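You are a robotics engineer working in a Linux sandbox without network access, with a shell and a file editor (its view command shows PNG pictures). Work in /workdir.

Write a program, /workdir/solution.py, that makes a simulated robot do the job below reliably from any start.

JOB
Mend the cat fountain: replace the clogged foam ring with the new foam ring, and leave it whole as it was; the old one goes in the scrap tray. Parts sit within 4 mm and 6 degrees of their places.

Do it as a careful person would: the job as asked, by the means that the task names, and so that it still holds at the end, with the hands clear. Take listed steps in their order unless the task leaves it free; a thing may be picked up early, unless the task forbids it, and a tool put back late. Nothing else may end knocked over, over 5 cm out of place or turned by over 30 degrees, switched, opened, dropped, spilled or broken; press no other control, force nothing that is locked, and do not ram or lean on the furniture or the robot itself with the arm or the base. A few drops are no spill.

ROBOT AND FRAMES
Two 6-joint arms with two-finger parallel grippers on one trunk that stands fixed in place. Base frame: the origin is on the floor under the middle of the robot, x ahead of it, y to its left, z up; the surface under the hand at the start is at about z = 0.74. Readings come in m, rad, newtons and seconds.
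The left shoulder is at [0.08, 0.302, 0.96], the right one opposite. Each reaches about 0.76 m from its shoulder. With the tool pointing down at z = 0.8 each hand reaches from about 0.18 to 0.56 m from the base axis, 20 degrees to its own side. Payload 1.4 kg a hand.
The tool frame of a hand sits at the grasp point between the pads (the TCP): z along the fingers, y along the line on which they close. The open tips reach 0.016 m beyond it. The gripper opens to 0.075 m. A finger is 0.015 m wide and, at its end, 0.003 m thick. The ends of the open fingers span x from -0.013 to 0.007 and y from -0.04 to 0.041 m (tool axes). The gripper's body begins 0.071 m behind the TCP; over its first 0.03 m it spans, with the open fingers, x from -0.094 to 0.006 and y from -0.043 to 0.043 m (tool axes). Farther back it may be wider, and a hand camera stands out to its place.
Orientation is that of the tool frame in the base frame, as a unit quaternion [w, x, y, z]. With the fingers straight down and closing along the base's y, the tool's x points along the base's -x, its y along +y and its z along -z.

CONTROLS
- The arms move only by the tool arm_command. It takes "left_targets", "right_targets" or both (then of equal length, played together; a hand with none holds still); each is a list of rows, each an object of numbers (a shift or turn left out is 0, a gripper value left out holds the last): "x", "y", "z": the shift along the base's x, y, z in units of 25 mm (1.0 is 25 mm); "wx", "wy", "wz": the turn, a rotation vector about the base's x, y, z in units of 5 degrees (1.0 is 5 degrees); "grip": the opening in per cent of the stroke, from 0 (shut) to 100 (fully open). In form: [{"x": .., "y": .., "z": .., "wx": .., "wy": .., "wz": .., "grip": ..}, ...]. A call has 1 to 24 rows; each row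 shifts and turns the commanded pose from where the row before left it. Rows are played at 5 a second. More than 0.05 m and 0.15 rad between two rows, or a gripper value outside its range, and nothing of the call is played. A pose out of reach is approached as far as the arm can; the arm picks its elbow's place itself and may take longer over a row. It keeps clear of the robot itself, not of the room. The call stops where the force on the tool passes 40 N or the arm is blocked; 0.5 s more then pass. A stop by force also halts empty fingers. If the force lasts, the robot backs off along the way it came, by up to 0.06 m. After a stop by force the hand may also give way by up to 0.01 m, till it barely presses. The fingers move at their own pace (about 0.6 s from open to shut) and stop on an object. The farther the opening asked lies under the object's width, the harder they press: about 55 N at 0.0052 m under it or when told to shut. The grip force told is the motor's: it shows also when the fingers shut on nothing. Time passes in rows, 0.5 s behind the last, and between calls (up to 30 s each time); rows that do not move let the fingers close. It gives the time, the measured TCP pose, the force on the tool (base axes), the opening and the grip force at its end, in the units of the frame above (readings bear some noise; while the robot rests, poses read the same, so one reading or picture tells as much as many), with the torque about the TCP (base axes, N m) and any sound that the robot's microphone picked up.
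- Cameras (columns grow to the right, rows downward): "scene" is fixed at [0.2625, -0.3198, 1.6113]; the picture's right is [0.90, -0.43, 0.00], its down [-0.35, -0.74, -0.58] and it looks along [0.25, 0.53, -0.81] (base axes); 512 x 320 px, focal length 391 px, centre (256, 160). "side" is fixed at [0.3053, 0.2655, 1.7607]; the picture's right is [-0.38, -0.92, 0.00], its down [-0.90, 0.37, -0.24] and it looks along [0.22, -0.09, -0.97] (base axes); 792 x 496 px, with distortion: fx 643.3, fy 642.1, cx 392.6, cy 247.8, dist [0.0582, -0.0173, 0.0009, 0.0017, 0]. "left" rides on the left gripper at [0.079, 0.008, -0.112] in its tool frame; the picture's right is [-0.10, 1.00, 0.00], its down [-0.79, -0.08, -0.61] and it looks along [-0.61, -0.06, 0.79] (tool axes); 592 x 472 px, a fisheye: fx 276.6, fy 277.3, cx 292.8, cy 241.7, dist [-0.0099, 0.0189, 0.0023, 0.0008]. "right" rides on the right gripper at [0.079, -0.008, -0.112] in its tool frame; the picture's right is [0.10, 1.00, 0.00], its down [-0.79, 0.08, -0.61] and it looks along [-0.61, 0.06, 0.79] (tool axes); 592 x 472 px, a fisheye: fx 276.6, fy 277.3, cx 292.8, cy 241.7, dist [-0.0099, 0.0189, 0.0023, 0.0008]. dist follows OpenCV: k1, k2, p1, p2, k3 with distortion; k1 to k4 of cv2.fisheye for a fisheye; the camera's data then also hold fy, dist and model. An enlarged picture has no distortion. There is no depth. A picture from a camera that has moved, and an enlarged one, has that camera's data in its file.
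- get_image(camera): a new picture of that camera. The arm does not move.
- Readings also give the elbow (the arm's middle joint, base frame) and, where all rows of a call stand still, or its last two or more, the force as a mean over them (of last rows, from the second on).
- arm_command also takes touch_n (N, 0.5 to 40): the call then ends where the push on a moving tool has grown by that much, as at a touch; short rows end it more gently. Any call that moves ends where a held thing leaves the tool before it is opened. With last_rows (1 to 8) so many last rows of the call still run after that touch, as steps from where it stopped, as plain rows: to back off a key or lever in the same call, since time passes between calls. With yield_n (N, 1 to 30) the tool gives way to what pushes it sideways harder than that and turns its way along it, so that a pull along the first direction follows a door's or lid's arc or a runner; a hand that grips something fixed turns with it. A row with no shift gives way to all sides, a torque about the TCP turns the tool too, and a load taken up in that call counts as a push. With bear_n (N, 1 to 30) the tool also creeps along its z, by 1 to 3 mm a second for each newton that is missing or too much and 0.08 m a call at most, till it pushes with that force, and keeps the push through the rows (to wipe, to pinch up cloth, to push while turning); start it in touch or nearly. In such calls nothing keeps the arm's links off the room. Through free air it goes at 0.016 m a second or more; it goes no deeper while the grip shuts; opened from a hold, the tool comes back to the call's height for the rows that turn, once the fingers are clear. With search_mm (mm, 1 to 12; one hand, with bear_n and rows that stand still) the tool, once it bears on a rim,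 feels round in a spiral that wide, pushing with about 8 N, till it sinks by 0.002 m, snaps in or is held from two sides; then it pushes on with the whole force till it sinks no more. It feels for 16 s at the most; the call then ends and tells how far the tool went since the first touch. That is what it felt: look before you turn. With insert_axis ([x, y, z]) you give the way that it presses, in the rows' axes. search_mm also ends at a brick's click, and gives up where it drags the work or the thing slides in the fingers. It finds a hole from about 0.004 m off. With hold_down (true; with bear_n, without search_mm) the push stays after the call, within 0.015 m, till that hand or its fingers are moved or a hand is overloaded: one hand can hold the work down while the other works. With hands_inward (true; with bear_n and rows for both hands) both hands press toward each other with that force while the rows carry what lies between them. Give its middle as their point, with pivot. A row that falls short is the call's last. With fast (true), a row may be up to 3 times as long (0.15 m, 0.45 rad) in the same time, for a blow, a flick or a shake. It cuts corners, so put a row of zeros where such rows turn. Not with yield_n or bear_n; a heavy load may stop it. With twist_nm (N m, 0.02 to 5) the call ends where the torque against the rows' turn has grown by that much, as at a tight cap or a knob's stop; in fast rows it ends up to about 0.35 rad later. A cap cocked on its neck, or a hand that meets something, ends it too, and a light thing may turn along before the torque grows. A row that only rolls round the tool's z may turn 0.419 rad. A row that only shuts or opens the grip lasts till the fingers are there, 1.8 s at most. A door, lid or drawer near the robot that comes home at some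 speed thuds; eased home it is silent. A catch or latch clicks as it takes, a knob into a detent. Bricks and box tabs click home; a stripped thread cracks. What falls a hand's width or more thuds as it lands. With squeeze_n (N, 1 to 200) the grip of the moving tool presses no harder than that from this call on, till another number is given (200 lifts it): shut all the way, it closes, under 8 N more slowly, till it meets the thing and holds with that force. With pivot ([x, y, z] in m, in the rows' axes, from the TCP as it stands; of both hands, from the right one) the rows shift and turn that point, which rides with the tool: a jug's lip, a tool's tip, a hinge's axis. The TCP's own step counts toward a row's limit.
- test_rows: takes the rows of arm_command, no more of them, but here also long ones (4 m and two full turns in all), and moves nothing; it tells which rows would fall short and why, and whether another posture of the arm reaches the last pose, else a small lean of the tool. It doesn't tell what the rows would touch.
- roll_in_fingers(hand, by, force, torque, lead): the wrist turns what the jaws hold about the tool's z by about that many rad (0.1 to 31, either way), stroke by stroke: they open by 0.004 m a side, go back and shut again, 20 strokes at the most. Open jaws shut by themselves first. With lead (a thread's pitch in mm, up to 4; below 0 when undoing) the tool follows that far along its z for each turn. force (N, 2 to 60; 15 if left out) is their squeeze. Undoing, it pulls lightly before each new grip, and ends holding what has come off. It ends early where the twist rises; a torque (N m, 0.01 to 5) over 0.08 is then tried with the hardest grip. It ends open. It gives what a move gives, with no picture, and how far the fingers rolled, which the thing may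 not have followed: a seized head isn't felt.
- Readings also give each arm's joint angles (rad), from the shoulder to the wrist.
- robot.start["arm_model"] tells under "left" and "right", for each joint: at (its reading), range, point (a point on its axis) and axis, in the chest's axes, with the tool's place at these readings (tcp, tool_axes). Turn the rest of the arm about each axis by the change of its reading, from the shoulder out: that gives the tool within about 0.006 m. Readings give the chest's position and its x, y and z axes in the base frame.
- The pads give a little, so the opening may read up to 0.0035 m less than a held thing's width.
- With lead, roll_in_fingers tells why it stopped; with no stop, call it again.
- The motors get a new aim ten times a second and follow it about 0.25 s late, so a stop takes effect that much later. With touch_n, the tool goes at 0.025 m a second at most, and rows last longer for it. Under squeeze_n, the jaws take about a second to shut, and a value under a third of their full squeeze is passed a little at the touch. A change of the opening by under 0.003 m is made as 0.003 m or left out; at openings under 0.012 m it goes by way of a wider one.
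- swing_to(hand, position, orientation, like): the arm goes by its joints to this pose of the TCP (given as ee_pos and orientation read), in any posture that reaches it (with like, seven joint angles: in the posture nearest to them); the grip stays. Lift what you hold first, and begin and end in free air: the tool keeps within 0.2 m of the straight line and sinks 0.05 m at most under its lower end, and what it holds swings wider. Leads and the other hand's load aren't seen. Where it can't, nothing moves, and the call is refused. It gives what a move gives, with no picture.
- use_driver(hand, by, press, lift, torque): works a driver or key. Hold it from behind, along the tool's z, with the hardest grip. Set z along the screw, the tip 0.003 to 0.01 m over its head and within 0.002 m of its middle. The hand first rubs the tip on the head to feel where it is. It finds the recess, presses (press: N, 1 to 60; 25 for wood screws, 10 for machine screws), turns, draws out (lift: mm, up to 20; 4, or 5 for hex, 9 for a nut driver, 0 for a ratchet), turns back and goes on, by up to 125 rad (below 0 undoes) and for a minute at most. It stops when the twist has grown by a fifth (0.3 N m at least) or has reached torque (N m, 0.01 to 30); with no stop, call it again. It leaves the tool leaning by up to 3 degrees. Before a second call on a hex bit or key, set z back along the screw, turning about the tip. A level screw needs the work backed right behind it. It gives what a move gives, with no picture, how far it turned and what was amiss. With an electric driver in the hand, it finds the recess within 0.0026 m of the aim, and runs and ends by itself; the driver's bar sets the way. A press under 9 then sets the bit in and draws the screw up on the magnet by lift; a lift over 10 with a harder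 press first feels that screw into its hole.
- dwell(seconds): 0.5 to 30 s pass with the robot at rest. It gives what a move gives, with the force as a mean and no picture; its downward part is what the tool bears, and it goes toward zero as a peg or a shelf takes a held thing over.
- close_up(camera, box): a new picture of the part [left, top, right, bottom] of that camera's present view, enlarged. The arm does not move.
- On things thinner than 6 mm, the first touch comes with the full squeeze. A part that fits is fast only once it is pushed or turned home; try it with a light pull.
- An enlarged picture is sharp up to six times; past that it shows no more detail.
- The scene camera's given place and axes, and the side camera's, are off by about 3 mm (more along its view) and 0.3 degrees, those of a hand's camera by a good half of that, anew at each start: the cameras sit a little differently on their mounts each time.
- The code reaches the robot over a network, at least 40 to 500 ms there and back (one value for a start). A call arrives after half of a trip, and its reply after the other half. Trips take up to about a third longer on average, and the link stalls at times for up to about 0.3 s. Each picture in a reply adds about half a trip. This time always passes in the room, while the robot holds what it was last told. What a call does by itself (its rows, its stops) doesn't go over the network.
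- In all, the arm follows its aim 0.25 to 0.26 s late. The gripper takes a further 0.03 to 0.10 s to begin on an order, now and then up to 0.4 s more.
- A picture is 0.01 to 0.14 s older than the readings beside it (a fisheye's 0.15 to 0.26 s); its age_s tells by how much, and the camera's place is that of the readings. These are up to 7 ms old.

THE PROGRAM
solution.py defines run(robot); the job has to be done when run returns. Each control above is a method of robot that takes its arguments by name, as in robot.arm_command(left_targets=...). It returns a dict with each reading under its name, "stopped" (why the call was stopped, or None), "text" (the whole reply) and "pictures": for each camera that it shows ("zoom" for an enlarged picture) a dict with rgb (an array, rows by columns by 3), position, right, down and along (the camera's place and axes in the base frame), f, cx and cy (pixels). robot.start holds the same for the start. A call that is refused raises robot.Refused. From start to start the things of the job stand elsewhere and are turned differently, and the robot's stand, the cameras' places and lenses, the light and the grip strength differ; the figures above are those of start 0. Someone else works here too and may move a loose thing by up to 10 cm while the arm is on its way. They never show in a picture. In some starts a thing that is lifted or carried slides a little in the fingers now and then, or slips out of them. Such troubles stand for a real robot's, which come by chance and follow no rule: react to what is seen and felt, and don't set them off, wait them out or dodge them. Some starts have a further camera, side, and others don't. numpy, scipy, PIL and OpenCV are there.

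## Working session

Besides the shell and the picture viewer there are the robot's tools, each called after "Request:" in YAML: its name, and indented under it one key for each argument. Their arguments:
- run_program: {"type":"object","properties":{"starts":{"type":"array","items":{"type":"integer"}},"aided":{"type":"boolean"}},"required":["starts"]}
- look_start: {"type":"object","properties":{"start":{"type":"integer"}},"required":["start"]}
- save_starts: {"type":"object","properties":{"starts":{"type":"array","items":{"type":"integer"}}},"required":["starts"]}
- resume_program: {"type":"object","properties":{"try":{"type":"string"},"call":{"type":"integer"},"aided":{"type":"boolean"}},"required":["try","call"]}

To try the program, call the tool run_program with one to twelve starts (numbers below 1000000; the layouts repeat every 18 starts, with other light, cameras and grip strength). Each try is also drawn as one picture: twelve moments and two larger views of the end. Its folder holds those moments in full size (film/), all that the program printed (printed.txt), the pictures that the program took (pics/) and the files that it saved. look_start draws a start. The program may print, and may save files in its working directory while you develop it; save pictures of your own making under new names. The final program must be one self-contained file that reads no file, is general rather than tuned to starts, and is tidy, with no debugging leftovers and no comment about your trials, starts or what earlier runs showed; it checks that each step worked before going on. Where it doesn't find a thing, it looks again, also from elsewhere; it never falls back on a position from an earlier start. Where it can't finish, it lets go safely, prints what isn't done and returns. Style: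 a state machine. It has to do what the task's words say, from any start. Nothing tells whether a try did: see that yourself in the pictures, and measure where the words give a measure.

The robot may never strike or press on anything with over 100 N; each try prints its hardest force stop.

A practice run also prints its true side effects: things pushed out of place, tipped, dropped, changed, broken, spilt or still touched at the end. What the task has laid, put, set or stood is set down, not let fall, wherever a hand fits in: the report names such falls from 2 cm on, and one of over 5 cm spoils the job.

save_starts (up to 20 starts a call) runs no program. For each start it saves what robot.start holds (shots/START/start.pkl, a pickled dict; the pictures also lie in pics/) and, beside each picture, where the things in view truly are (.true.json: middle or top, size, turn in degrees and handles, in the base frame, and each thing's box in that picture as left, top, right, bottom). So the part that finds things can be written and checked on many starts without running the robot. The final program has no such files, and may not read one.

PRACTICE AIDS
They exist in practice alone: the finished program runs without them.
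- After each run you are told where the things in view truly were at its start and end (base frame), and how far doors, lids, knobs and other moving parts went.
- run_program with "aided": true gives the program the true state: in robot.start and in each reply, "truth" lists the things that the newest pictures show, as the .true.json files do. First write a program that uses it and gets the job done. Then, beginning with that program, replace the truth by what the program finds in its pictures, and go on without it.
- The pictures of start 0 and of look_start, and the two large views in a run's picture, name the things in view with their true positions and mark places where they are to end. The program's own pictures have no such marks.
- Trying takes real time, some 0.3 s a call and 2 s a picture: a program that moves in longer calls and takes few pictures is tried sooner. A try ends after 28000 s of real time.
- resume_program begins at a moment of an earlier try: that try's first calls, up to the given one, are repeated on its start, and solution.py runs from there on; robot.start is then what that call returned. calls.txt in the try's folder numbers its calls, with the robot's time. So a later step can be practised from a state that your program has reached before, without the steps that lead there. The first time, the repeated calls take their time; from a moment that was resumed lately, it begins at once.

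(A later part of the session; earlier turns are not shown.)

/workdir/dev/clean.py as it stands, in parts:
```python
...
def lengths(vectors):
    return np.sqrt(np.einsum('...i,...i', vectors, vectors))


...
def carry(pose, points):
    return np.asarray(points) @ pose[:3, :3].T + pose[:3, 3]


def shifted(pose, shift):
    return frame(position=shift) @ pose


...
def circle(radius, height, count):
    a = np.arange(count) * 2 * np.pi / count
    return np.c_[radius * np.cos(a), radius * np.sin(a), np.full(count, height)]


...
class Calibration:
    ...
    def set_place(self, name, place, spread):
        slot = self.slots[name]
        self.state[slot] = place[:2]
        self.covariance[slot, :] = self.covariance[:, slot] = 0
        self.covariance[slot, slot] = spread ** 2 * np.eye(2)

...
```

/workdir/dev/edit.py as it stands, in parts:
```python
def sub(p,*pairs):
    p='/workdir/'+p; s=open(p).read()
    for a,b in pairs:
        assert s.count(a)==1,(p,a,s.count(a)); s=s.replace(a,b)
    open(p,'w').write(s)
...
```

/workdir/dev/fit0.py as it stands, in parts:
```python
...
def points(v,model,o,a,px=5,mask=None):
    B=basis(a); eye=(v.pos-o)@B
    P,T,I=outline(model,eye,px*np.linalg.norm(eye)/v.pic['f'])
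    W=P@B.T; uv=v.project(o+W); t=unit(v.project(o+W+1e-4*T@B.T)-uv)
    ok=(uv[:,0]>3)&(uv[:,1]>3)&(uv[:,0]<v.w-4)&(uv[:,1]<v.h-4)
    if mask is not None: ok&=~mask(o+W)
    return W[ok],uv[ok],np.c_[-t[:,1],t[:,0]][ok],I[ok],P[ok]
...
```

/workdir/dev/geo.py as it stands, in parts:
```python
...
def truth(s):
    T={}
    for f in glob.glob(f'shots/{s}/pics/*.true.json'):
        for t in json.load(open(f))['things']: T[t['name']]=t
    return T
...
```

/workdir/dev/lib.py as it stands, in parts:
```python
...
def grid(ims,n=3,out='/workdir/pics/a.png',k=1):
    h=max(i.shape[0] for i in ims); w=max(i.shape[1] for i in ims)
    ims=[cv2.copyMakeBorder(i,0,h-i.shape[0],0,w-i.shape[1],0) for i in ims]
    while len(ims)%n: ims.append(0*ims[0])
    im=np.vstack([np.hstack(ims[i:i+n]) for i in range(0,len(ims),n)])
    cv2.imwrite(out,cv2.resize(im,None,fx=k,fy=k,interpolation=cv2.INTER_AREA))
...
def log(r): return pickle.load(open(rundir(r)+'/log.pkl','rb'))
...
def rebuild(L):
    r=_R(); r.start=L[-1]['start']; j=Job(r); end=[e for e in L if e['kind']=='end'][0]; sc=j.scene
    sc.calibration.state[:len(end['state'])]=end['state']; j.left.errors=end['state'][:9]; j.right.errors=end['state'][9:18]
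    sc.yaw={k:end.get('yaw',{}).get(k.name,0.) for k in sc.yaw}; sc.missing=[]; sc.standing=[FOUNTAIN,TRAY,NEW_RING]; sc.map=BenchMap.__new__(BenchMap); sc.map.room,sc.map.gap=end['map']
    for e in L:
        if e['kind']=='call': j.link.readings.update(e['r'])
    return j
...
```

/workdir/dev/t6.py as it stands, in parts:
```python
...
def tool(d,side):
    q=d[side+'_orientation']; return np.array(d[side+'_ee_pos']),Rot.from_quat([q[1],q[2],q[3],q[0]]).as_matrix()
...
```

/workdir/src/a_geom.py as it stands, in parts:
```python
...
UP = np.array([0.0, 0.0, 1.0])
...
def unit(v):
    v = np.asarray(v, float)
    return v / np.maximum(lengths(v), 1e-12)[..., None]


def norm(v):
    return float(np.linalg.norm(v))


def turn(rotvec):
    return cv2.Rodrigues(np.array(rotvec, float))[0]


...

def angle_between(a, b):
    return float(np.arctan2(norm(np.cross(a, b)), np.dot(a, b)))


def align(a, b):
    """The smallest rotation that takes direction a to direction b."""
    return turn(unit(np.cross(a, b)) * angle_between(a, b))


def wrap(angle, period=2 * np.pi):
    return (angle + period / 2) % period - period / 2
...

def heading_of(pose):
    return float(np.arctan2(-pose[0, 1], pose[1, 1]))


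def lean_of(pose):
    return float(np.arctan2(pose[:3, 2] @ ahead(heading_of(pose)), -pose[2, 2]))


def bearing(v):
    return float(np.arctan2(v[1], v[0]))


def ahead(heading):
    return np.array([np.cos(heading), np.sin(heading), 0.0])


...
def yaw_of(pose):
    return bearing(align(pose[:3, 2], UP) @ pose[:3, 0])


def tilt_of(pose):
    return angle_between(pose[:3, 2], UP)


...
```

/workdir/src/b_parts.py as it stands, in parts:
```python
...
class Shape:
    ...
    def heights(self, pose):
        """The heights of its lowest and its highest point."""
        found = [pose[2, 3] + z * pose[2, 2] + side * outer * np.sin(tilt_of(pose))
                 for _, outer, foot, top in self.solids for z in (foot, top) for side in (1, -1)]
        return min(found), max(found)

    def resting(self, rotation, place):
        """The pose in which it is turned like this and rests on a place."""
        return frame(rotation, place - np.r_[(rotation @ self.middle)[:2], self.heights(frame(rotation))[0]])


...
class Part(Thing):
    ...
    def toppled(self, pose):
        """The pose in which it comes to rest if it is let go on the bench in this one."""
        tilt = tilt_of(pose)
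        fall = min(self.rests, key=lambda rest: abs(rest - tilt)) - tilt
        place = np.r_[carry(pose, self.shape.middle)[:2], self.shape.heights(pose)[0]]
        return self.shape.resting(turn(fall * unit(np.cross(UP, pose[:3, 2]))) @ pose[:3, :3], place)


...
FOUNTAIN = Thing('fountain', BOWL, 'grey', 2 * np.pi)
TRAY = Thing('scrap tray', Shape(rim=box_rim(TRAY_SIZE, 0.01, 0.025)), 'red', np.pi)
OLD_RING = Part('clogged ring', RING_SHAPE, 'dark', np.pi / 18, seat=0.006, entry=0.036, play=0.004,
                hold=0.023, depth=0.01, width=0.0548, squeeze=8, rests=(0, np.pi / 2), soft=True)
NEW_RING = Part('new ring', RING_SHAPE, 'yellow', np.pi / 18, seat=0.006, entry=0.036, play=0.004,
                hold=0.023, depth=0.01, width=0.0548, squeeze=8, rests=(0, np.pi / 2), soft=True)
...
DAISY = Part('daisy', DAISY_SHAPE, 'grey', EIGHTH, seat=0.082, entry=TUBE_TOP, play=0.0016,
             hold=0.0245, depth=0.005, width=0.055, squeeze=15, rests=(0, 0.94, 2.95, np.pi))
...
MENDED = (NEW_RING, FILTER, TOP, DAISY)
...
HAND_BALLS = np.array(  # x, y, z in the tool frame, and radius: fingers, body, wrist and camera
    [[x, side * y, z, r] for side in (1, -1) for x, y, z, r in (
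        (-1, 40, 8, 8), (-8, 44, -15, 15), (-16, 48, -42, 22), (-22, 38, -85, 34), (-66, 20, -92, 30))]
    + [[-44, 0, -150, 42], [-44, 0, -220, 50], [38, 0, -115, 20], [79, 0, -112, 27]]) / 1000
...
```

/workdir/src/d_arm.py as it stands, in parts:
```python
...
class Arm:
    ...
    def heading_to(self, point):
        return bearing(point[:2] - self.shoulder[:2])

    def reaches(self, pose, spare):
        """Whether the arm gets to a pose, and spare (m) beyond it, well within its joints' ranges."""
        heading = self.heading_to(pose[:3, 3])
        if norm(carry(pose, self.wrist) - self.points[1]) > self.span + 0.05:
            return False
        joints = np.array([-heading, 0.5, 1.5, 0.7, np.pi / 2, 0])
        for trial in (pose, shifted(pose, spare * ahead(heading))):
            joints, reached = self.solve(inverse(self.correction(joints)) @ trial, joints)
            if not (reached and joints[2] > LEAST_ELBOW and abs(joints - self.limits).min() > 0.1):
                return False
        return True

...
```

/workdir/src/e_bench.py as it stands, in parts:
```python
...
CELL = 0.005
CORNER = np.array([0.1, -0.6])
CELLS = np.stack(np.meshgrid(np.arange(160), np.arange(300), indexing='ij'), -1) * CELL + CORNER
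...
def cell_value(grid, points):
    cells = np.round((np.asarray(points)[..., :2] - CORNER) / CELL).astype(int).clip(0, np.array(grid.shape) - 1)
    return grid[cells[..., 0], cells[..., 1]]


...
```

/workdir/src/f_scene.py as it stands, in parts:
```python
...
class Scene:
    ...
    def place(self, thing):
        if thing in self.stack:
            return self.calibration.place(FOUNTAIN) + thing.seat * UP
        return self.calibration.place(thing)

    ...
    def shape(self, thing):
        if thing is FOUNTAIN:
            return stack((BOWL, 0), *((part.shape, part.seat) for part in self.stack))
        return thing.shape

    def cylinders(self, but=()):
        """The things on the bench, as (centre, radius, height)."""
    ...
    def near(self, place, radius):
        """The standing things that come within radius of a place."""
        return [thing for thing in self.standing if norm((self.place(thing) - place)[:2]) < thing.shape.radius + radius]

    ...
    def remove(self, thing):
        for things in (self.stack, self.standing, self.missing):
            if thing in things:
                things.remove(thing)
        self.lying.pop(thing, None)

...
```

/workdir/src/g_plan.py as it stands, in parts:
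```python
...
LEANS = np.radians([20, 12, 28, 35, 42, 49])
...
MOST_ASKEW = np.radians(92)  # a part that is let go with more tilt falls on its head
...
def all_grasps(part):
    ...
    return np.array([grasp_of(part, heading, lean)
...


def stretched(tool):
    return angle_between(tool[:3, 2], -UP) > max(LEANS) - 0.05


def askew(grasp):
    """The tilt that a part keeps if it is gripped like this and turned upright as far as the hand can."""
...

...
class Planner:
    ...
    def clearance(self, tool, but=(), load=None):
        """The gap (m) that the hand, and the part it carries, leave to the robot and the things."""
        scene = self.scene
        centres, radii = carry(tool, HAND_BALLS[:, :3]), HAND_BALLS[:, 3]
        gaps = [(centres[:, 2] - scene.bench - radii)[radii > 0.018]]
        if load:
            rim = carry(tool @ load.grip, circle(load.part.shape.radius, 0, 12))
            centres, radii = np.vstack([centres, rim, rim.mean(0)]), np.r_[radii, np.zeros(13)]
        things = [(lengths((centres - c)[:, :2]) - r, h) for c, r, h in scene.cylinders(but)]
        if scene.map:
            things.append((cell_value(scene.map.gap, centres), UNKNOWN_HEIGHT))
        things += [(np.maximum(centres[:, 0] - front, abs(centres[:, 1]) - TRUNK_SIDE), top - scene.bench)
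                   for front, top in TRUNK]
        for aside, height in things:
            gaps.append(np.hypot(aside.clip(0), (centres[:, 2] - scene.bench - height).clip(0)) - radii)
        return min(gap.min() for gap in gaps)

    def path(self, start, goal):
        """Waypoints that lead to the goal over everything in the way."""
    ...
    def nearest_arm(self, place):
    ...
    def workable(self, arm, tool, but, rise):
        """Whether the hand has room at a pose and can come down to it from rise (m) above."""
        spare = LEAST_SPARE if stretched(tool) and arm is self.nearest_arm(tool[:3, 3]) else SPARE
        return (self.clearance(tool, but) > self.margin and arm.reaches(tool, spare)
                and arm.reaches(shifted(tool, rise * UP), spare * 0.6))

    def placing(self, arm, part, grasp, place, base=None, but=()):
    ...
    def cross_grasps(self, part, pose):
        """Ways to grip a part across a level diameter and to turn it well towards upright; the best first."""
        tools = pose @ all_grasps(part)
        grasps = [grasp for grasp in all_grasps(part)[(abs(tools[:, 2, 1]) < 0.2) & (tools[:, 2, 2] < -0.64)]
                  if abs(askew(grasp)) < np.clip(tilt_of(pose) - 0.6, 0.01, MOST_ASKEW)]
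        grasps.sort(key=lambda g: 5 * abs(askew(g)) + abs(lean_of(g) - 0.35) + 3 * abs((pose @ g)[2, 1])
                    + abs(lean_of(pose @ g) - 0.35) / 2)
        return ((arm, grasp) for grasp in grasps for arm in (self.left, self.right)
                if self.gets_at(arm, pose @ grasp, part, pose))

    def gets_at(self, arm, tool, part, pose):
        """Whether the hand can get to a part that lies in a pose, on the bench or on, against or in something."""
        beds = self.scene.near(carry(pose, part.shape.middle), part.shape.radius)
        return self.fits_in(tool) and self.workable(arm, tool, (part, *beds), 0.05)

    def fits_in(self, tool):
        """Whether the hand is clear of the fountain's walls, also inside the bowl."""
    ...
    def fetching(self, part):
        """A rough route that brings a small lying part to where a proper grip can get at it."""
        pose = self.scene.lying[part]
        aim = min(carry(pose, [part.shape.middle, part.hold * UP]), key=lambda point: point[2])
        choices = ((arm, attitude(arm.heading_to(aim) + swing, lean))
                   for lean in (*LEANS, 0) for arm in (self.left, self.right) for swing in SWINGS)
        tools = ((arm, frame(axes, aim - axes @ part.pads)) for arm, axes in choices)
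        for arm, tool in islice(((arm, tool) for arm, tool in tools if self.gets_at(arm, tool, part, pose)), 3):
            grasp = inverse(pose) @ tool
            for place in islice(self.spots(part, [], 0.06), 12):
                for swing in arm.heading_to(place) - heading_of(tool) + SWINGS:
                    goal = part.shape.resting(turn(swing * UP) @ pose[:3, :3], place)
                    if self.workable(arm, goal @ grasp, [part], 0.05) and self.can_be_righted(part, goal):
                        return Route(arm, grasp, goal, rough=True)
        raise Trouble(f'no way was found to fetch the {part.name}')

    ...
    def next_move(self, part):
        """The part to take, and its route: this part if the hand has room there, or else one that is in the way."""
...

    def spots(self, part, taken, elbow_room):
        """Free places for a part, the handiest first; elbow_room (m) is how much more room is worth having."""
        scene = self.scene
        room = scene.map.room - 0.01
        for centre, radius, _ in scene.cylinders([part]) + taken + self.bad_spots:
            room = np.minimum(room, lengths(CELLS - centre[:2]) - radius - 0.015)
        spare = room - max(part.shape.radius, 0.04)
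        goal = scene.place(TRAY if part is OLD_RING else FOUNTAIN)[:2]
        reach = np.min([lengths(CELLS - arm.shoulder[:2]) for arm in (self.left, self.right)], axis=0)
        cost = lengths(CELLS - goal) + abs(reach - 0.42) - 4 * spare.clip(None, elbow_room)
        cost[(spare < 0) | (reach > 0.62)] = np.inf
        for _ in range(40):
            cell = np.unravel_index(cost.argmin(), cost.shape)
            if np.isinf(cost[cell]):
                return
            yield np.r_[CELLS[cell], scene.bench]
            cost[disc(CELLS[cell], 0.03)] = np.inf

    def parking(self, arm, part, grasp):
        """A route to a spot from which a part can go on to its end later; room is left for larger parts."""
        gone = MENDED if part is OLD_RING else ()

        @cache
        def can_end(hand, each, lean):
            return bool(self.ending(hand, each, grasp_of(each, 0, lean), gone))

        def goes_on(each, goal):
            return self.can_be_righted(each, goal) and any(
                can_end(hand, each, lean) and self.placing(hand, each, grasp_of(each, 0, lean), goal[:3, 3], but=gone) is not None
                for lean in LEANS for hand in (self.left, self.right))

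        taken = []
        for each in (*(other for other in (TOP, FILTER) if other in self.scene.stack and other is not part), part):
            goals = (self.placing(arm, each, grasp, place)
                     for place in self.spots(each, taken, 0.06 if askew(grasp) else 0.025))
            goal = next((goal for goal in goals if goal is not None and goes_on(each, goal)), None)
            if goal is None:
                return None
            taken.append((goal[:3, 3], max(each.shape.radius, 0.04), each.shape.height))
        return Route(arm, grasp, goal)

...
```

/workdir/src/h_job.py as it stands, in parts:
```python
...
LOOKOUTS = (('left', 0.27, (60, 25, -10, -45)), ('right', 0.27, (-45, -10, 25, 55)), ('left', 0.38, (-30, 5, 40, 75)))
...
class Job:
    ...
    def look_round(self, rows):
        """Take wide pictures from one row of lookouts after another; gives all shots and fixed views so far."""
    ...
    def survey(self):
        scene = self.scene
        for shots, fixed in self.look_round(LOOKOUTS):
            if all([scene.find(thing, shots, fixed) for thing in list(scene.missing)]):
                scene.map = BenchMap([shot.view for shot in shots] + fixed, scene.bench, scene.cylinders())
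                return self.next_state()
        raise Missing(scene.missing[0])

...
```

```bash
cd /workdir && cp -r src /tmp/src_028 && python3 - <<'E'
exec(open('dev/edit.py').read())
sub('src/a_geom.py',
("""def heading_of(pose):
    return float(np.arctan2(-pose[0, 1], pose[1, 1]))


def lean_of(pose):
    return float(np.arctan2(pose[:3, 2] @ ahead(heading_of(pose)), -pose[2, 2]))
""","""def heading_of(tools):
    return np.arctan2(-tools[..., 0, 1], tools[..., 1, 1])


def lean_of(tools):
    heading = heading_of(tools)
    return np.arctan2(tools[..., 0, 2] * np.cos(heading) + tools[..., 1, 2] * np.sin(heading), -tools[..., 2, 2])
"""),
("""def angle_between(a, b):
    return float(np.arctan2(norm(np.cross(a, b)), np.dot(a, b)))


def align(a, b):
    \"\"\"The smallest rotation that takes direction a to direction b.\"\"\"
    return turn(unit(np.cross(a, b)) * angle_between(a, b))


""",""),
("""    return bearing(align(pose[:3, 2], UP) @ pose[:3, 0])
""","""    return bearing(turn(tilt_of(pose) * unit(np.cross(pose[:3, 2], UP))) @ pose[:3, 0])
"""),
("""    return angle_between(pose[:3, 2], UP)
""","""    return float(np.arctan2(norm(pose[:2, 2]), pose[2, 2]))
"""))
sub('src/g_plan.py',
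("    return angle_between(tool[:3, 2], -UP) > max(LEANS) - 0.05\n","    return np.pi - tilt_of(tool) > max(LEANS) - 0.05\n"),
("""        tools = pose @ all_grasps(part)
        grasps = [grasp for grasp in all_grasps(part)[(abs(tools[:, 2, 1]) < 0.2) & (tools[:, 2, 2] < -0.64)]
                  if abs(askew(grasp)) < np.clip(tilt_of(pose) - 0.6, 0.01, MOST_ASKEW)]
        grasps.sort(key=lambda g: 5 * abs(askew(g)) + abs(lean_of(g) - 0.35) + 3 * abs((pose @ g)[2, 1])
                    + abs(lean_of(pose @ g) - 0.35) / 2)
        return ((arm, grasp) for grasp in grasps for arm in (self.left, self.right)
                if self.gets_at(arm, pose @ grasp, part, pose))
""","""        grasps = all_grasps(part)
        tools, rest = pose @ grasps, abs(askew(grasps))
        slant = abs(tools[:, 2, 1])
        fair = (slant < 0.2) & (tools[:, 2, 2] < -0.64) & (rest < np.clip(tilt_of(pose) - 0.6, 0.01, MOST_ASKEW))
        cost = 5 * rest + 3 * slant + abs(lean_of(grasps) - 0.35) + abs(lean_of(tools) - 0.35) / 2
        return ((arm, grasp) for grasp in grasps[fair][cost[fair].argsort()] for arm in (self.left, self.right)
                if self.gets_at(arm, pose @ grasp, part, pose))
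"""))
E
grep -n "angle_between\|align(" src/*.py; dev/build.sh; cat > dev/t16.py <<'E'
exec(open('/workdir/dev/lib.py').read())
import time
from geo import truth
r=sys.argv[1]
L=log(r); j=rebuild(L); sc=j.scene; pl=j.planner
sc.stack=list(MENDED[:3]); sc.standing=[FOUNTAIN,TRAY]
print(sc.place(FOUNTAIN),sc.place(TRAY))
print(np.array([p[:2] for p in islice(pl.spots(DAISY,[],.06),12)]).round(2).tolist())
for tilt in (.94,2.95,np.pi):
  for x,y in ((.3,.3),(.34,.3),(.38,.3),(.42,.3),(.46,.3),(.5,.3),(.54,.3),(.58,.3),(.62,.3)):
    s=''; t=time.time()
    for d in np.radians(np.arange(0,360,15)):
        pose=DAISY.shape.resting(turn(tilt*ahead(d+np.pi/2)),np.array([x,y,sc.bench]))
        g=next(pl.cross_grasps(DAISY,pose),None)
        s+='  .' if g is None else '%s%2.0f'%(g[0].side[0],abs(np.degrees(askew(g[1]))))
    print(tilt,x,y,s,'%.1f'%(time.time()-t))
E
timeout 400 python3 -u dev/t16.py 22:3 2>&1 | cut -c1-200
```

```text
2011 lines
[0.434  0.14   0.7409] [ 0.7046 -0.0237  0.7409]
[[0.5, -0.05], [0.4, 0.34], [0.48, 0.3], [0.46, -0.04], [0.36, 0.33], [0.43, 0.32], [0.38, 0.36], [0.52, -0.07], [0.43, -0.03], [0.38, 0.4], [0.5, 0.29], [0.34, 0.32]]
0.94 0.3 0.3 l 0l 0l 0l 0l 0l 0l 0l 0l 0l 0l15l15  .l15l15l 0l 0l 0l 0l 0l 0l 0l 0l 0 1.5
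0.94 0.34 0.3 l 0l 0l 0l 0l 0l 0l 0l 0l 0l 0l 0l 0l 0l 0l 0l 0l 0l 0l 0l 0l 0l 0l 0l 0 0.9
0.94 0.38 0.3 l 0l 0l 0l 0l 0l 0l 0l 0l 0l 0l 0l 0l 0l 0l 0l 0l 0l 0l 0l 0l 0l 0l 0l 0 0.9
0.94 0.42 0.3 l 0l 0l 0l 0l 0l 0l 0l 0l 0l 0l 0l 0l 0l15l 5l 5l 0l 0l 0l 0l 0l10l10  . 0.6
0.94 0.46 0.3 l 0l10l10l10l10l10l 0l 0l 0l 0l 0l 0l 0l 5l 0l15l 0l 0l 0l 0l 0l10l10l 0 0.8
0.94 0.5 0.3 l10  .  .  .  .  .  .  .l15  .l 5l 0l 0l 0l15l15l 0l 0l 0l 0l 0l 0  .  . 0.7
0.94 0.54 0.3   .  .  .  .  .  .  .  .  .  .  .  .  .l 0l15l15l 0l 0l 0l 0  .  .  .  . 0.7
0.94 0.58 0.3   .  .  .  .  .  .  .  .  .  .  .  .  .  .  .  .l 0l 0  .  .  .  .  .  . 0.6
0.94 0.62 0.3   .  .  .  .  .  .  .  .  .  .  .  .  .  .  .  .l 0  .  .  .  .  .  .  . 0.4
2.95 0.3 0.3 l80l80l80l80l80l80l80l80l80l80l80l90l90l90l80l80l80l80l80l80l80l90l80l80 0.4
2.95 0.34 0.3 l90l80l80l80l80l80l80l80l80l80l80l90l90l90l80l80l80l80l80l90l90l90l90l90 1.0
2.95 0.38 0.3 l90l90l80l80l80l80l80l80l80l80l80l90l90l90  .  .  .  .  .  .  .  .  .l90 1.9
2.95 0.42 0.3   .l90l90l90l80l80l80l80l80l80l80l90l90  .  .  .  .  .  .  .  .  .  .  . 1.2
2.95 0.46 0.3   .  .  .  .l90l90l80l80l80  .  .  .  .  .  .  .  .  .  .  .  .  .  .  . 1.2
2.95 0.5 0.3   .  .  .  .  .  .  .  .  .  .  .  .  .  .  .  .  .  .  .  .  .  .  .  . 1.0
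2.95 0.54 0.3   .  .  .  .  .  .  .  .  .  .  .  .  .  .  .  .  .  .  .  .  .  .  .  . 0.8
2.95 0.58 0.3   .  .  .  .  .  .  .  .  .  .  .  .  .  .  .  .  .  .  .  .  .  .  .  . 0.8
2.95 0.62 0.3   .  .  .  .  .  .  .  .  .  .  .  .  .  .  .  .  .  .  .  .  .  .  .  . 0.9
3.141592653589793 0.3 0.3   .  .  .  .  .  .  .  .  .  .  .  .  .  .  .  .  .  .  .  .  .  .  .  . 1.0
3.141592653589793 0.34 0.3   .  .  .  .  .  .  .  .  .  .  .  .  .  .  .  .  .  .  .  .  .  .  .  . 0.9
3.141592653589793 0.38 0.3   .  .  .  .  .  .  .  .  .  .  .  .  .  .  .  .  .  .  .  .  .  .  .  . 0.8
3.141592653589793 0.42 0.3   .  .  .  .  .  .  .  .  .  .  .  .  .  .  .  .  .  .  .  .  .  .  .  . 0.8
3.141592653589793 0.46 0.3   .  .  .  .  .  .  .  .  .  .  .  .  .  .  .  .  .  .  .  .  .  .  .  . 0.7
3.141592653589793 0.5 0.3   .  .  .  .  .  .  .  .  .  .  .  .  .  .  .  .  .  .  .  .  .  .  .  . 0.8
3.141592653589793 0.54 0.3   .  .  .  .  .  .  .  .  .  .  .  .  .  .  .  .  .  .  .  .  .  .  .  . 0.8
3.141592653589793 0.58 0.3   .  .  .  .  .  .  .  .  .  .  .  .  .  .  .  .  .  .  .  .  .  .  .  . 1.0
3.141592653589793 0.62 0.3   .  .  .  .  .  .  .  .  .  .  .  .  .  .  .  .  .  .  .  .  .  .  .  . 1.0
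```

```bash
cd /workdir && python3 - <<'E'
exec(open('dev/edit.py').read())
sub('src/g_plan.py',
("""        gaps = [(centres[:, 2] - scene.bench - radii)[radii > 0.018]]
""",""),
("""        for aside, height in things:
            gaps.append(np.hypot(aside.clip(0), (centres[:, 2] - scene.bench - height).clip(0)) - radii)
        return min(gap.min() for gap in gaps)
""","""        asides, heights = map(np.array, zip(*things))
        return (np.hypot(asides.clip(0), (centres[:, 2] - scene.bench - heights[:, None]).clip(0)) - radii).min()
"""),
("""        return (self.clearance(tool, but) > self.margin and arm.reaches(tool, spare)
                and arm.reaches(shifted(tool, rise * UP), spare * 0.6))
""","""        lowest = (carry(tool, HAND_BALLS[:, :3])[:, 2] - HAND_BALLS[:, 3])[HAND_BALLS[:, 3] > 0.018].min()
        return (lowest > self.scene.bench + 0.004 and self.clearance(tool, but) > self.margin
                and arm.reaches(tool, spare) and arm.reaches(shifted(tool, rise * UP), spare * 0.6))
"""),
("        return self.fits_in(tool) and self.workable(arm, tool, (part, *beds), 0.05)\n","        return arm.spans(tool) and self.fits_in(tool) and self.workable(arm, tool, (part, *beds), 0.05)\n"),
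("abs(reach - 0.42) - 4 * spare","abs(reach - (0.32 if part.small else 0.42)) - 4 * spare"))
sub('src/d_arm.py',
("""    def reaches(self, pose, spare):
        \"\"\"Whether the arm gets to a pose, and spare (m) beyond it, well within its joints' ranges.\"\"\"
        heading = self.heading_to(pose[:3, 3])
        if norm(carry(pose, self.wrist) - self.points[1]) > self.span + 0.05:
            return False
""","""    def spans(self, pose):
        \"\"\"Whether the arm is long enough for a pose, roughly.\"\"\"
        return norm(carry(pose, self.wrist) - self.points[1]) < self.span + 0.05

    def reaches(self, pose, spare):
        \"\"\"Whether the arm gets to a pose, and spare (m) beyond it, well within its joints' ranges.\"\"\"
        if not self.spans(pose):
            return False
        heading = self.heading_to(pose[:3, 3])
"""))
E
dev/build.sh; timeout 400 python3 -u dev/t16.py 22:3 2>&1 | cut -c1-200 | tail -20; timeout 200 python3 -u dev/t15.py 22:3 2>&1 | cut -c1-150 | head -32
```

```text
2014 lines
0.94 0.58 0.3   .  .  .  .  .  .  .  .  .  .  .  .  .  .  .  .l 0l 0  .  .  .  .  .  . 0.4
0.94 0.62 0.3   .  .  .  .  .  .  .  .  .  .  .  .  .  .  .  .l 0  .  .  .  .  .  .  . 0.2
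2.95 0.3 0.3 l80l80l80l80l80l80l80l80l80l80l80l80l90l80l80l80l80l80l80l80l80l80l80l80 0.3
2.95 0.34 0.3 l80l80l80l80l80l80l80l80l80l80l80l80l90l80l80l80l80l80l80l80l90l90l90l90 0.6
2.95 0.38 0.3 l90l80l80l80l80l80l80l80l80l80l80l80l90l90l90  .  .  .  .  .  .  .l90l90 2.0
2.95 0.42 0.3 l90l90l90l80l80l80l80l80l80l80l80l80l90l90l90  .  .  .  .  .  .  .  .  . 1.3
2.95 0.46 0.3   .  .l90l90l90l80l80l80l80  .  .  .  .  .  .  .  .  .  .  .  .  .  .  . 1.2
2.95 0.5 0.3   .  .  .  .  .  .  .  .  .  .  .  .  .  .  .  .  .  .  .  .  .  .  .  . 0.8
2.95 0.54 0.3   .  .  .  .  .  .  .  .  .  .  .  .  .  .  .  .  .  .  .  .  .  .  .  . 0.4
2.95 0.58 0.3   .  .  .  .  .  .  .  .  .  .  .  .  .  .  .  .  .  .  .  .  .  .  .  . 0.4
2.95 0.62 0.3   .  .  .  .  .  .  .  .  .  .  .  .  .  .  .  .  .  .  .  .  .  .  .  . 0.4
3.141592653589793 0.3 0.3 l90l90l90l90l90l90l90l90l90l90l90l90l90l90l90l90l90l90l90l90l90l90l90l90 0.5
3.141592653589793 0.34 0.3 l90l90l90l90l90l90l90l90l90l90l90l90l90l90l90l90l90l90l90l90l90l90l90l90 0.7
3.141592653589793 0.38 0.3 l90l90l90l90l90l90l90l90l90l90l90l90l90l90l90l90l90l90l90l90l90l90l90l90 1.6
3.141592653589793 0.42 0.3 l90l90l90l90l90l90l90l90l90l90l90l90l90l90l90l90l90l90l90l90l90l90l90l90 1.5
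3.141592653589793 0.46 0.3 l90l90l90l90l90l90l90l90l90l90l90l90l90l90l90l90l90l90l90l90l90l90l90l90 1.3
3.141592653589793 0.5 0.3   .  .  .  .  .  .  .  .  .  .  .  .  .  .  .  .  .  .  .  .  .  .  .  . 1.2
3.141592653589793 0.54 0.3   .  .  .  .  .  .  .  .  .  .  .  .  .  .  .  .  .  .  .  .  .  .  .  . 0.4
3.141592653589793 0.58 0.3   .  .  .  .  .  .  .  .  .  .  .  .  .  .  .  .  .  .  .  .  .  .  .  . 0.4
3.141592653589793 0.62 0.3   .  .  .  .  .  .  .  .  .  .  .  .  .  .  .  .  .  .  .  .  .  .  .  . 0.4
first 0.0812225341796875
0 [0.24 0.09 0.74] (0.8)p(0.0)F
1 [0.31 0.05 0.74] (0.2)r(0.2)F
2 [0.33 0.04 0.74] (0.6)p(0.0)F
3 [0.3  0.14 0.74] (0.0)r(0.0)F
4 [0.26 0.16 0.74] (0.8)p(0.0)F
5 [0.32 0.12 0.74] (0.0)r(0.0)F
6 [0.34 0.02 0.74] (0.4)F
7 [0.29 0.05 0.74] (0.0)F
8 [0.28 0.15 0.74] (0.7)p(0.0)F
9 [0.31 0.16 0.74] (0.1)r(0.0)F
10 [0.32 0.01 0.74] (0.1)F
11 [0.3  0.13 0.74] (0.4)r(0.0)F
12 [0.26 0.07 0.74] (1.8)p(0.0)F
13 [0.3  0.05 0.74] (0.0)F
14 [0.28 0.16 0.74] (0.0)F
15 [0.34 0.06 0.74] (0.0)r(0.0)F
         5649292 function calls (5649282 primitive calls) in 6.495 seconds

   Ordered by: cumulative time
   List reduced from 217 to 22 due to restriction <22>

   ncalls  tottime  percall  cumtime  percall filename:lineno(function)
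       27    0.001    0.000    6.495    0.241 <string>:1527(next_move)
       27    0.000    0.000    6.090    0.226 <string>:1511(route)
     1283    0.015    0.000    5.795    0.005 <string>:1401(workable)
      872    0.014    0.000    5.460    0.006 <string>:730(reaches)
      881    0.319    0.000    4.955    0.006 <string>:700(solve)
      120    0.010    0.000    3.723    0.031 <string>:1408(placing)
        5    0.000    0.000    3.648    0.730 <string>:1564(parking)
       15    0.000    0.000    3.646    0.243 {built-in method builtins.next}
       30    0.000    0.000    3.646    0.122 <string>:1581(<genexpr>)
```

```bash
cd /workdir && sed -i 's/for o in p.map(one,\(.*\)): print(\*o)/for o in p.imap(one,\1): print(*o,flush=True)/' dev/t14.py dev/plan_all.py && (timeout 330 python3 dev/t14.py; timeout 220 python3 dev/plan_all.py) 2>&1 | cut -c1-220
```

```text
18:0 [0.38 0.32] {'rpF': 2, 'F': 9, 'pF': 4, 'rF': 1} 1.3
18:1 [0.36 0.32] {'pF': 4, 'F': 10, 'rF': 2} 0.5
19:2 [0.31 0.41] {'pF': 5, 'F': 4, 'ppF': 1, 'rF': 5, 'rpF': 1} 1.2
22:3 [0.3  0.08] {'pF': 5, 'rF': 6, 'F': 5} 1.2
19:4 [0.42 0.6 ] {'prF': 1, 'pF': 7, 'rpF': 2, 'rF': 3, 'ppF': 2, 'F': 1} 4.0
19:5 [0.32 0.19] {'pF': 5, 'F': 6, 'rF': 5} 0.5
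19:6 [0.36 0.26] {'pF': 4, 'F': 10, 'rF': 2} 0.5
19:7 [0.38 0.3 ] {'rpF': 1, 'rF': 2, 'F': 8, 'pF': 5} 1.7
22:8 [0.32 0.15] {'pF': 5, 'rF': 2, 'F': 9} 1.1
22:9 [0.38 0.26] {'pF': 7, 'F': 8, 'rF': 1} 1.3
20:10 [0.38 0.23] {'pF': 7, 'F': 8, 'rpF': 1} 1.3
22:11 [ 0.37 -0.12] {'pF': 7, 'F': 5, 'rF': 3, 'rpF': 1} 4.5
22:12 [0.33 0.32] {'pF': 6, 'F': 9, 'rF': 1} 0.2
22:13 [ 0.4  -0.06] {'pF': 6, 'F': 3, 'rpF': 1, 'X': 5, 'rF': 1} 6.1
22:14 [0.38 0.21] {'rpF': 2, 'rF': 7, 'F': 4, 'pF': 3} 1.3
22:15 [0.38 0.36] {'rpF': 4, 'pF': 5, 'rF': 5, 'F': 2} 0.4
25:16 [0.36 0.33] {'pF': 4, 'F': 11, 'rpF': 1} 0.8
25:17 [0.36 0.21] {'pF': 8, 'rF': 3, 'F': 5} 1.5
18:0 l20(0.38,0.32) l20(0.39,0.19) l20(0.45,0.45) l28T(e0.82) l20 l20 l20 l20 0s
18:1 l20(0.36,0.32) l20(0.37,0.59) l20(0.46,0.42) l20T(e1.74) l20 l20 l20 l20 0s
19:2 l20(0.31,0.41) l20(0.36,0.09) l20(0.45,0.46) l28T(e1.22) l20 l20 l20 l20 0s
22:3 l20(0.30,0.08) l20(0.42,0.51) l20(0.42,0.33) l20(0.45,-0.05) l42 l20 l20 l20 r49T(e0.86) 2s
19:4 l20(0.42,0.60) l28(0.59,0.54) l20(0.46,0.41) l42T(e1.10) l20 l20 l28 l20 6s
19:5 l20(0.32,0.19) l20(0.56,0.13) l20(0.44,0.47) l20T(e0.93) l20 l20 l20 l20 0s
19:6 l20(0.36,0.26) l20(0.52,0.20) l20(0.39,0.56) l20T(e1.32) l20 l20 l20 l20 0s
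19:7 l20(0.39,0.30) l20(0.44,0.47) l20(0.45,0.14) l35T(e0.72) l20 l20 l20 l20 1s
22:8 l20(0.32,0.15) l20(0.40,0.36) l20(0.38,0.02) l20(0.52,0.02) l28 l20 l20 l20 r49T(e0.93) 2s
22:9 l20(0.38,0.26) l20(0.41,0.12) l20(0.47,0.39) l28T(e1.15) l20 l20 l20 l20 0s
20:10 l20(0.38,0.23) l20(0.36,0.09) l20(0.48,0.33) l49T(e1.15) l20 l20 l20 l20 1s
22:11 l20(0.37,-0.12) l20(0.45,0.45) l20(0.48,0.27) l49T(e1.26) l20 l20 l20 l20 1s
22:12 l20(0.33,0.32) l20(0.39,0.56) l20(0.47,0.39) l20(0.53,0.06) l20 l20 l20 l20 r49T(e0.96) 2s
22:13 l20(0.41,-0.06) l20(0.27,0.24) l20(0.45,0.28)L30 l20(0.50,-0.03) r20(0.28,0.09) l20 l20 l20 l20 r49T(e0.93) 2s
22:14 l20(0.38,0.21) l20(0.42,0.52) l20(0.48,0.34) l20(0.40,-0.13) l20 l20 l20 l20 r20T(e0.98) 1s
22:15 l20(0.38,0.36) l20(0.45,0.68) l20(0.42,0.51) l42T(e0.82) l20 l20 l20 l20 2s
```

```bash
cd /workdir && cat > dev/t17.py <<'E'
exec(open('/workdir/dev/lib.py').read())
import time
from geo import truth
r=sys.argv[1]
L=log(r); j=rebuild(L); sc=j.scene; pl=j.planner; rng=np.random.default_rng(1)
T=truth(int(r.split(':')[1])%18)
print({k:v.get('centre') for k,v in T.items()})
sc.calibration.set_place(NEW_RING,np.array(T['new foam ring']['centre']),.01)
home=pl.next_move(DAISY)[1].goal[:3,3]; sc.stack=list(MENDED[:3]); sc.standing=[FOUNTAIN,TRAY]
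im=np.dstack([np.uint8(255*(sc.map.room>0)),np.uint8(255*(sc.map.gap>0)),np.uint8(np.clip(sc.map.room*2000,0,255))])
im=cv2.resize(im,None,fx=4,fy=4,interpolation=0)
px=lambda p:tuple(int(v) for v in ((np.array(p[:2])-CORNER)/CELL*4)[::-1])
for c,rad,h in sc.cylinders(): cv2.circle(im,px(c),int(rad/CELL*4),(0,0,0),1)
for k in range(16):
    while True:
        p=home+rng.uniform(.03,.1)*ahead(rng.uniform(0,7))
        if not sc.near(p,.03) and cell_value(sc.map.room,p)>.02: break
    sc.remove(DAISY); pl.bad_spots=[]; sc.lying={DAISY:DAISY.shape.resting(turn((.94,np.pi)[k%4==0]*ahead(rng.uniform(0,7))),p)}; s=''
    for step in range(5):
        try: part,rt=pl.next_move(DAISY)
        except Trouble: s+='X'; break
        s+=rt.arm.side[0].upper()+('r' if rt.rough else 'F' if rt.base else 'p')+str(rt.goal[:2,3].round(2))
        if rt.base: break
        rest=DAISY.toppled(rt.goal); sc.remove(DAISY)
        if tilt_of(rest)<.1: sc.calibration.set_place(DAISY,rest[:3,3],.01); sc.standing.append(DAISY)
        else: sc.lying[DAISY]=rest
    print(k,p.round(2),s,flush=True); cv2.circle(im,px(p),5,(0,0,255) if 'X' in s else (0,128,0),-1)
cv2.imwrite('pics/a.png',im[::-1,::-1])
E
timeout 300 python3 dev/t17.py 22:13
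```

```text
{'cat fountain bowl': [0.432, 0.09, 0.789], 'new foam ring': [0.543, -0.111, 0.754], 'fountain top': [0.432, 0.09, 0.812], 'daisy spout': [0.432, 0.09, 0.839], 'scrap': None, 'leaflet': [0.621, 0.356, 0.873]}
0 [ 0.47 -0.04  0.74] Rp[0.25 0.11]LF[0.42 0.09]
1 [ 0.46 -0.09  0.74] LF[0.42 0.09]
2 [ 0.47 -0.05  0.74] LF[0.42 0.09]
3 [ 0.36 -0.01  0.74] Lp[0.25 0.17]LF[0.42 0.09]
4 [ 0.35 -0.06  0.74] Lr[0.38 0.29]Lp[0.28 0.25]LF[0.42 0.09]
5 [ 0.43 -0.1   0.74] Rp[0.26 0.14]LF[0.42 0.09]
6 [ 0.46 -0.02  0.74] Rp[ 0.4  -0.05]LF[0.42 0.09]
7 [ 0.5  -0.03  0.74] Rp[ 0.5  -0.05]LF[0.42 0.09]
8 [ 0.44 -0.12  0.74] X
9 [ 0.44 -0.07  0.74] X
10 [ 0.45 -0.06  0.74] Lr[0.39 0.29]LF[0.42 0.09]
11 [ 0.48 -0.09  0.74] X
12 [ 0.39 -0.1   0.74] X
13 [ 0.47 -0.06  0.74] Lp[0.46 0.24]LF[0.42 0.09]
14 [ 0.48 -0.05  0.74] LF[0.42 0.09]
15 [ 0.49 -0.1   0.74] X
```

View /workdir/pics/a.png

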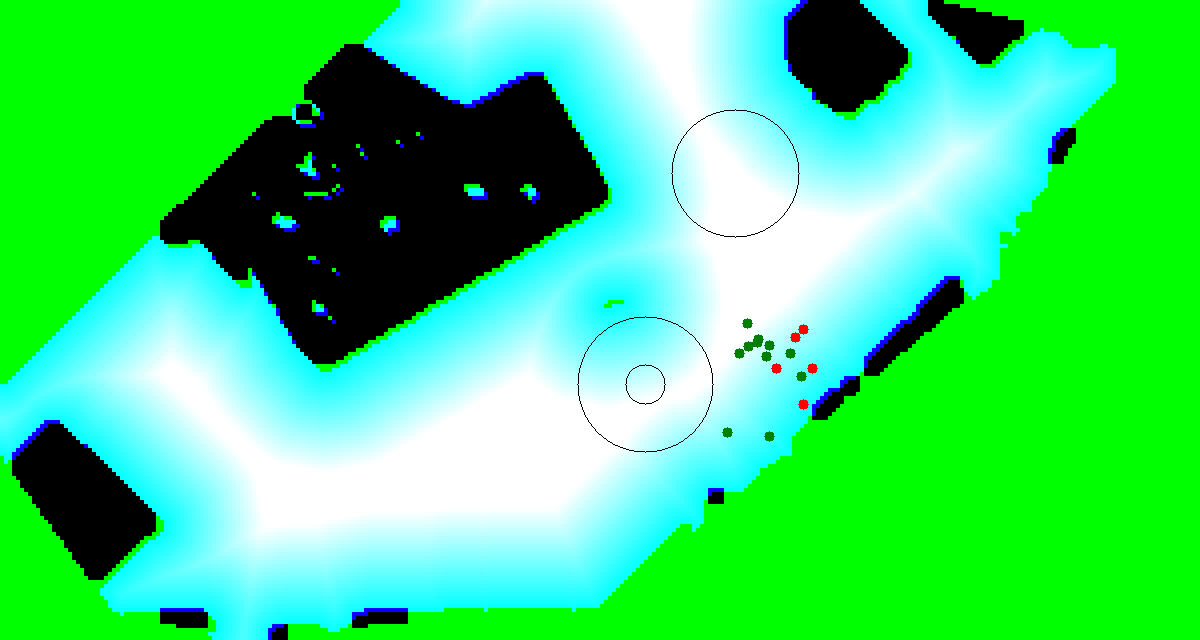

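```bash
cd /workdir && python3 - <<'E'
exec(open('dev/edit.py').read())
sub('src/g_plan.py',
("""    def spots(self, part, taken, elbow_room):
        \"\"\"Free places for a part, the handiest first; elbow_room (m) is how much more room is worth having.\"\"\"
""","""    def spots(self, arm, part, taken, elbow_room):
        \"\"\"Free places to put a part, the handiest first; elbow_room (m) is how much more room is worth having.\"\"\"
"""),
("""        goal = scene.place(TRAY if part is OLD_RING else FOUNTAIN)[:2]
        reach = np.min([lengths(CELLS - arm.shoulder[:2]) for arm in (self.left, self.right)], axis=0)
        cost = lengths(CELLS - goal) +""","""        goal = scene.place(TRAY if part is OLD_RING else FOUNTAIN)
        next_arm = self.nearest_arm(goal) if part is OLD_RING else self.left
        reach = np.max([lengths(CELLS - each.shoulder[:2]) for each in (arm, next_arm)], axis=0)
        cost = lengths(CELLS - goal[:2]) +"""),
("self.spots(part, [], 0.06)","self.spots(arm, part, [], 0.06)"),
("self.spots(each, taken,","self.spots(arm, each, taken,"))
sub('src/h_job.py',
("        for shots, fixed in self.look_round(LOOKOUTS):\n            if all([scene.find","        for shots, fixed in islice(self.look_round(LOOKOUTS), 1, None):\n            if all([scene.find"))
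E
dev/build.sh; (timeout 330 python3 dev/t14.py 22:13 22:11 19:4 22:14; timeout 220 python3 dev/plan_all.py) 2>&1 | cut -c1-220
```

```text
2015 lines
22:13 [0.52 0.21] {'rpF': 2, 'rF': 9, 'F': 2, 'X': 3} 0.6
22:11 [0.36 0.42] {'pF': 9, 'F': 7} 1.2
19:4 [0.42 0.6 ] {'prF': 1, 'pF': 7, 'rpF': 2, 'rF': 3, 'ppF': 2, 'F': 1} 1.6
22:14 [0.38 0.21] {'rpF': 4, 'rF': 6, 'F': 4, 'pF': 2} 1.3
18:0 l20(0.38,0.32) l20(0.39,0.19) l20(0.45,0.45) l28T(e0.82) l20 l20 l20 l20 0s
18:1 l20(0.36,0.32) l20(0.37,0.59) l20(0.46,0.42) l20T(e1.74) l20 l20 l20 l20 0s
19:2 l20(0.31,0.41) l20(0.36,0.09) l20(0.45,0.46) l28T(e1.22) l20 l20 l20 l20 0s
22:3 l20(0.30,0.08) l20(0.42,0.51) l20(0.42,0.33) l20(0.46,-0.02) l42 l20 l20 l20 r49T(e0.86) 2s
19:4 l20(0.42,0.60) l28(0.59,0.54) l20(0.46,0.41) l42T(e1.10) l20 l20 l28 l20 5s
19:5 l20(0.32,0.19) l20(0.56,0.13) l20(0.44,0.47) l20T(e0.93) l20 l20 l20 l20 0s
19:6 l20(0.36,0.26) l20(0.52,0.20) l20(0.39,0.56) l20T(e1.32) l20 l20 l20 l20 0s
19:7 l20(0.39,0.30) l20(0.44,0.47) l20(0.45,0.14) l35T(e0.72) l20 l20 l20 l20 1s
22:8 l20(0.32,0.15) l20(0.40,0.36) l20(0.38,0.02) l20(0.52,0.02) l28 l20 l20 l20 r49T(e0.93) 2s
22:9 l20(0.38,0.26) l20(0.41,0.12) l20(0.47,0.39) l28T(e1.15) l20 l20 l20 l20 0s
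20:10 l20(0.38,0.23) l20(0.36,0.09) l20(0.48,0.33) l49T(e1.15) l20 l20 l20 l20 1s
22:11 l20(0.36,0.42) l20(0.52,0.44) l20(0.48,0.27) l49T(e1.26) l20 l20 l20 l20 1s
22:12 l20(0.33,0.32) l20(0.39,0.56) l20(0.47,0.39) l20(0.53,0.00) l20 l20 l20 l20 r49T(e0.96) 2s
22:13 l20(0.52,0.21)L3 l20(0.25,0.21) l20(0.42,0.29) l20(0.50,-0.03) l42 l20 l20 l20 r49T(e0.93) 2s
22:14 l20(0.38,0.21) l20(0.42,0.52) l20(0.48,0.34) l20(0.37,0.00) l20 l20 l20 l20 r20T(e0.98) 1s
22:15 l20(0.38,0.36) l20(0.45,0.68) l20(0.42,0.51) l42T(e0.82) l20 l20 l20 l20 2s
```

```bash
cd /workdir && cat dev/geo.py | head -30; python3 - <<'E'
import sys; sys.path.insert(0,'dev')
from geo import truth
for s in range(18):
    T=truth(s); l=T.get('leaflet')
    print(s,[k for k in T if k not in ('cat fountain bowl','new foam ring','fountain top','daisy spout','scrap','leaflet')],'F',T['cat fountain bowl']['centre'][:2],'ring',T['new foam ring']['centre'][:2],'leaf',l and (l['centre'],l['size'],l['yaw'],l.get('tilt')))
E
```

```text
import numpy as np, cv2, json, pickle, glob
from scipy.spatial.transform import Rotation as Rot
def camR(c): 
    R=np.array([c['right'],c['down'],c['along']],float).T
    u,_,vt=np.linalg.svd(R); return u@vt
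def proj_c(c,P):
    P=np.atleast_2d(P)
    f=c['f']; fy=c.get('fy',f); m=c.get('model')
    if m=='fisheye':
        r=np.hypot(P[:,0],P[:,1]); th=np.arctan2(r,P[:,2]); k=c['dist']; t2=th*th
        d=th*(1+t2*(k[0]+t2*(k[1]+t2*(k[2]+t2*k[3]))))/np.maximum(r,1e-12)
        x,y=P[:,0]*d,P[:,1]*d
    else:
        x,y=P[:,0]/P[:,2],P[:,1]/P[:,2]
        if m=='radial':
            k1,k2,p1,p2,k3=c['dist']; r2=x*x+y*y; g=1+r2*(k1+r2*(k2+r2*k3))
            x,y=x*g+2*p1*x*y+p2*(r2+2*x*x), y*g+p1*(r2+2*y*y)+2*p2*x*y
    return np.c_[c['cx']+f*x,c['cy']+fy*y]
def proj(c,P): return proj_c(c,(np.atleast_2d(P)-np.array(c['position']))@camR(c))
def truth(s):
    T={}
    for f in glob.glob(f'shots/{s}/pics/*.true.json'):
        for t in json.load(open(f))['things']: T[t['name']]=t
    return T
def start(s): return pickle.load(open(f'shots/{s}/start.pkl','rb'))
def circ(c,r,z,n=90):
    a=np.linspace(0,2*np.pi,n); return np.c_[c[0]+r*np.cos(a),c[1]+r*np.sin(a),np.full(n,z)]
def draw(im,uv,col,k=1):
    cv2.polylines(im,[np.round(((uv+.5)*k-.5)*16).astype(np.int32)],False,col,1,cv2.LINE_AA,4)
0 ['scrap tray', 'label', 'label feeder'] F [0.553, 0.295] ring [0.422, 0.055] leaf None
1 ['scrap tray', 'label', 'label feeder'] F [0.511, 0.243] ring [0.325, 0.233] leaf None
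2 ['label', 'mailer left inner wall', 'mailer left wall top', 'label feeder', 'mailer left outer wall', 'mailer left front ear', 'mailer left back ear', 'mailer', 'mailer front wall', 'mailer left lid wing', 'mailer back wall'] F [0.39, 0.286] ring [0.588, 0.2] leaf None
3 [] F [0.432, 0.141] ring [0.553, -0.089] leaf None
4 ['scrap tray'] F [0.544, 0.243] ring [0.44, -0.009] leaf None
5 ['scrap tray', 'label', 'label feeder'] F [0.447, 0.286] ring [0.338, -0.045] leaf None
6 ['label', 'mailer left inner wall', 'label feeder', 'mailer left wall top', 'mailer left outer wall', 'mailer left back ear', 'mailer left front ear', 'mailer left lid wing', 'mailer', 'mailer back wall', 'mailer front wall'] F [0.48, 0.386] ring [0.39, 0.134] leaf None
7 ['label', 'scrap tray', 'label feeder'] F [0.562, 0.282] ring [0.444, -0.021] leaf None
8 ['rain roof'] F [0.489, 0.157] ring [0.504, -0.068] leaf ([0.679, 0.348, 0.873], [0.42, 0.193, 0.265], -53.0, 0)
9 ['label', 'scrap tray', 'label feeder', 'mailer left inner wall', 'mailer left wall top'] F [0.553, 0.237] ring [0.388, -0.01] leaf None
10 ['scrap tray', 'label', 'label feeder'] F [0.537, 0.163] ring [0.431, -0.03] leaf None
11 ['label', 'scrap tray', 'label feeder'] F [0.536, 0.091] ring [0.374, -0.009] leaf None
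12 ['rain roof'] F [0.469, 0.206] ring [0.399, -0.014] leaf None
13 [] F [0.432, 0.09] ring [0.543, -0.111] leaf ([0.621, 0.356, 0.873], [0.42, 0.193, 0.265], -59.0, 0)
14 ['scrap tray', 'label'] F [0.541, 0.165] ring [0.481, -0.014] leaf None
15 ['mailer left front ear', 'mailer left inner wall', 'mailer left wall top', 'label', 'mailer left outer wall', 'label feeder', 'mailer front wall', 'mailer left back ear', 'mailer', 'mailer back wall', 'mailer left lid wing'] F [0.547, 0.368] ring [0.486, 0.129] leaf None
16 ['label', 'mailer left inner wall', 'mailer left wall top', 'label feeder', 'mailer left outer wall', 'mailer left back ear', 'mailer left front ear', 'mailer left lid wing', 'mailer', 'mailer back wall', 'mailer front wall'] F [0.506, 0.28] ring [0.308, 0.217] leaf None
17 ['eye nut', 'scrap tray', 'rain roof'] F [0.551, 0.154] ring [0.337, -0.013] leaf None
```

```bash
cd /workdir && python3 - <<'E'
exec(open('dev/lib.py').read())
ims=[cv2.imread(glob.glob(f'shots/{s}/pics/*scene.png')[0]) for s in range(18)]
grid(ims,4,k=.9)
E
```

```text
(no output)
```

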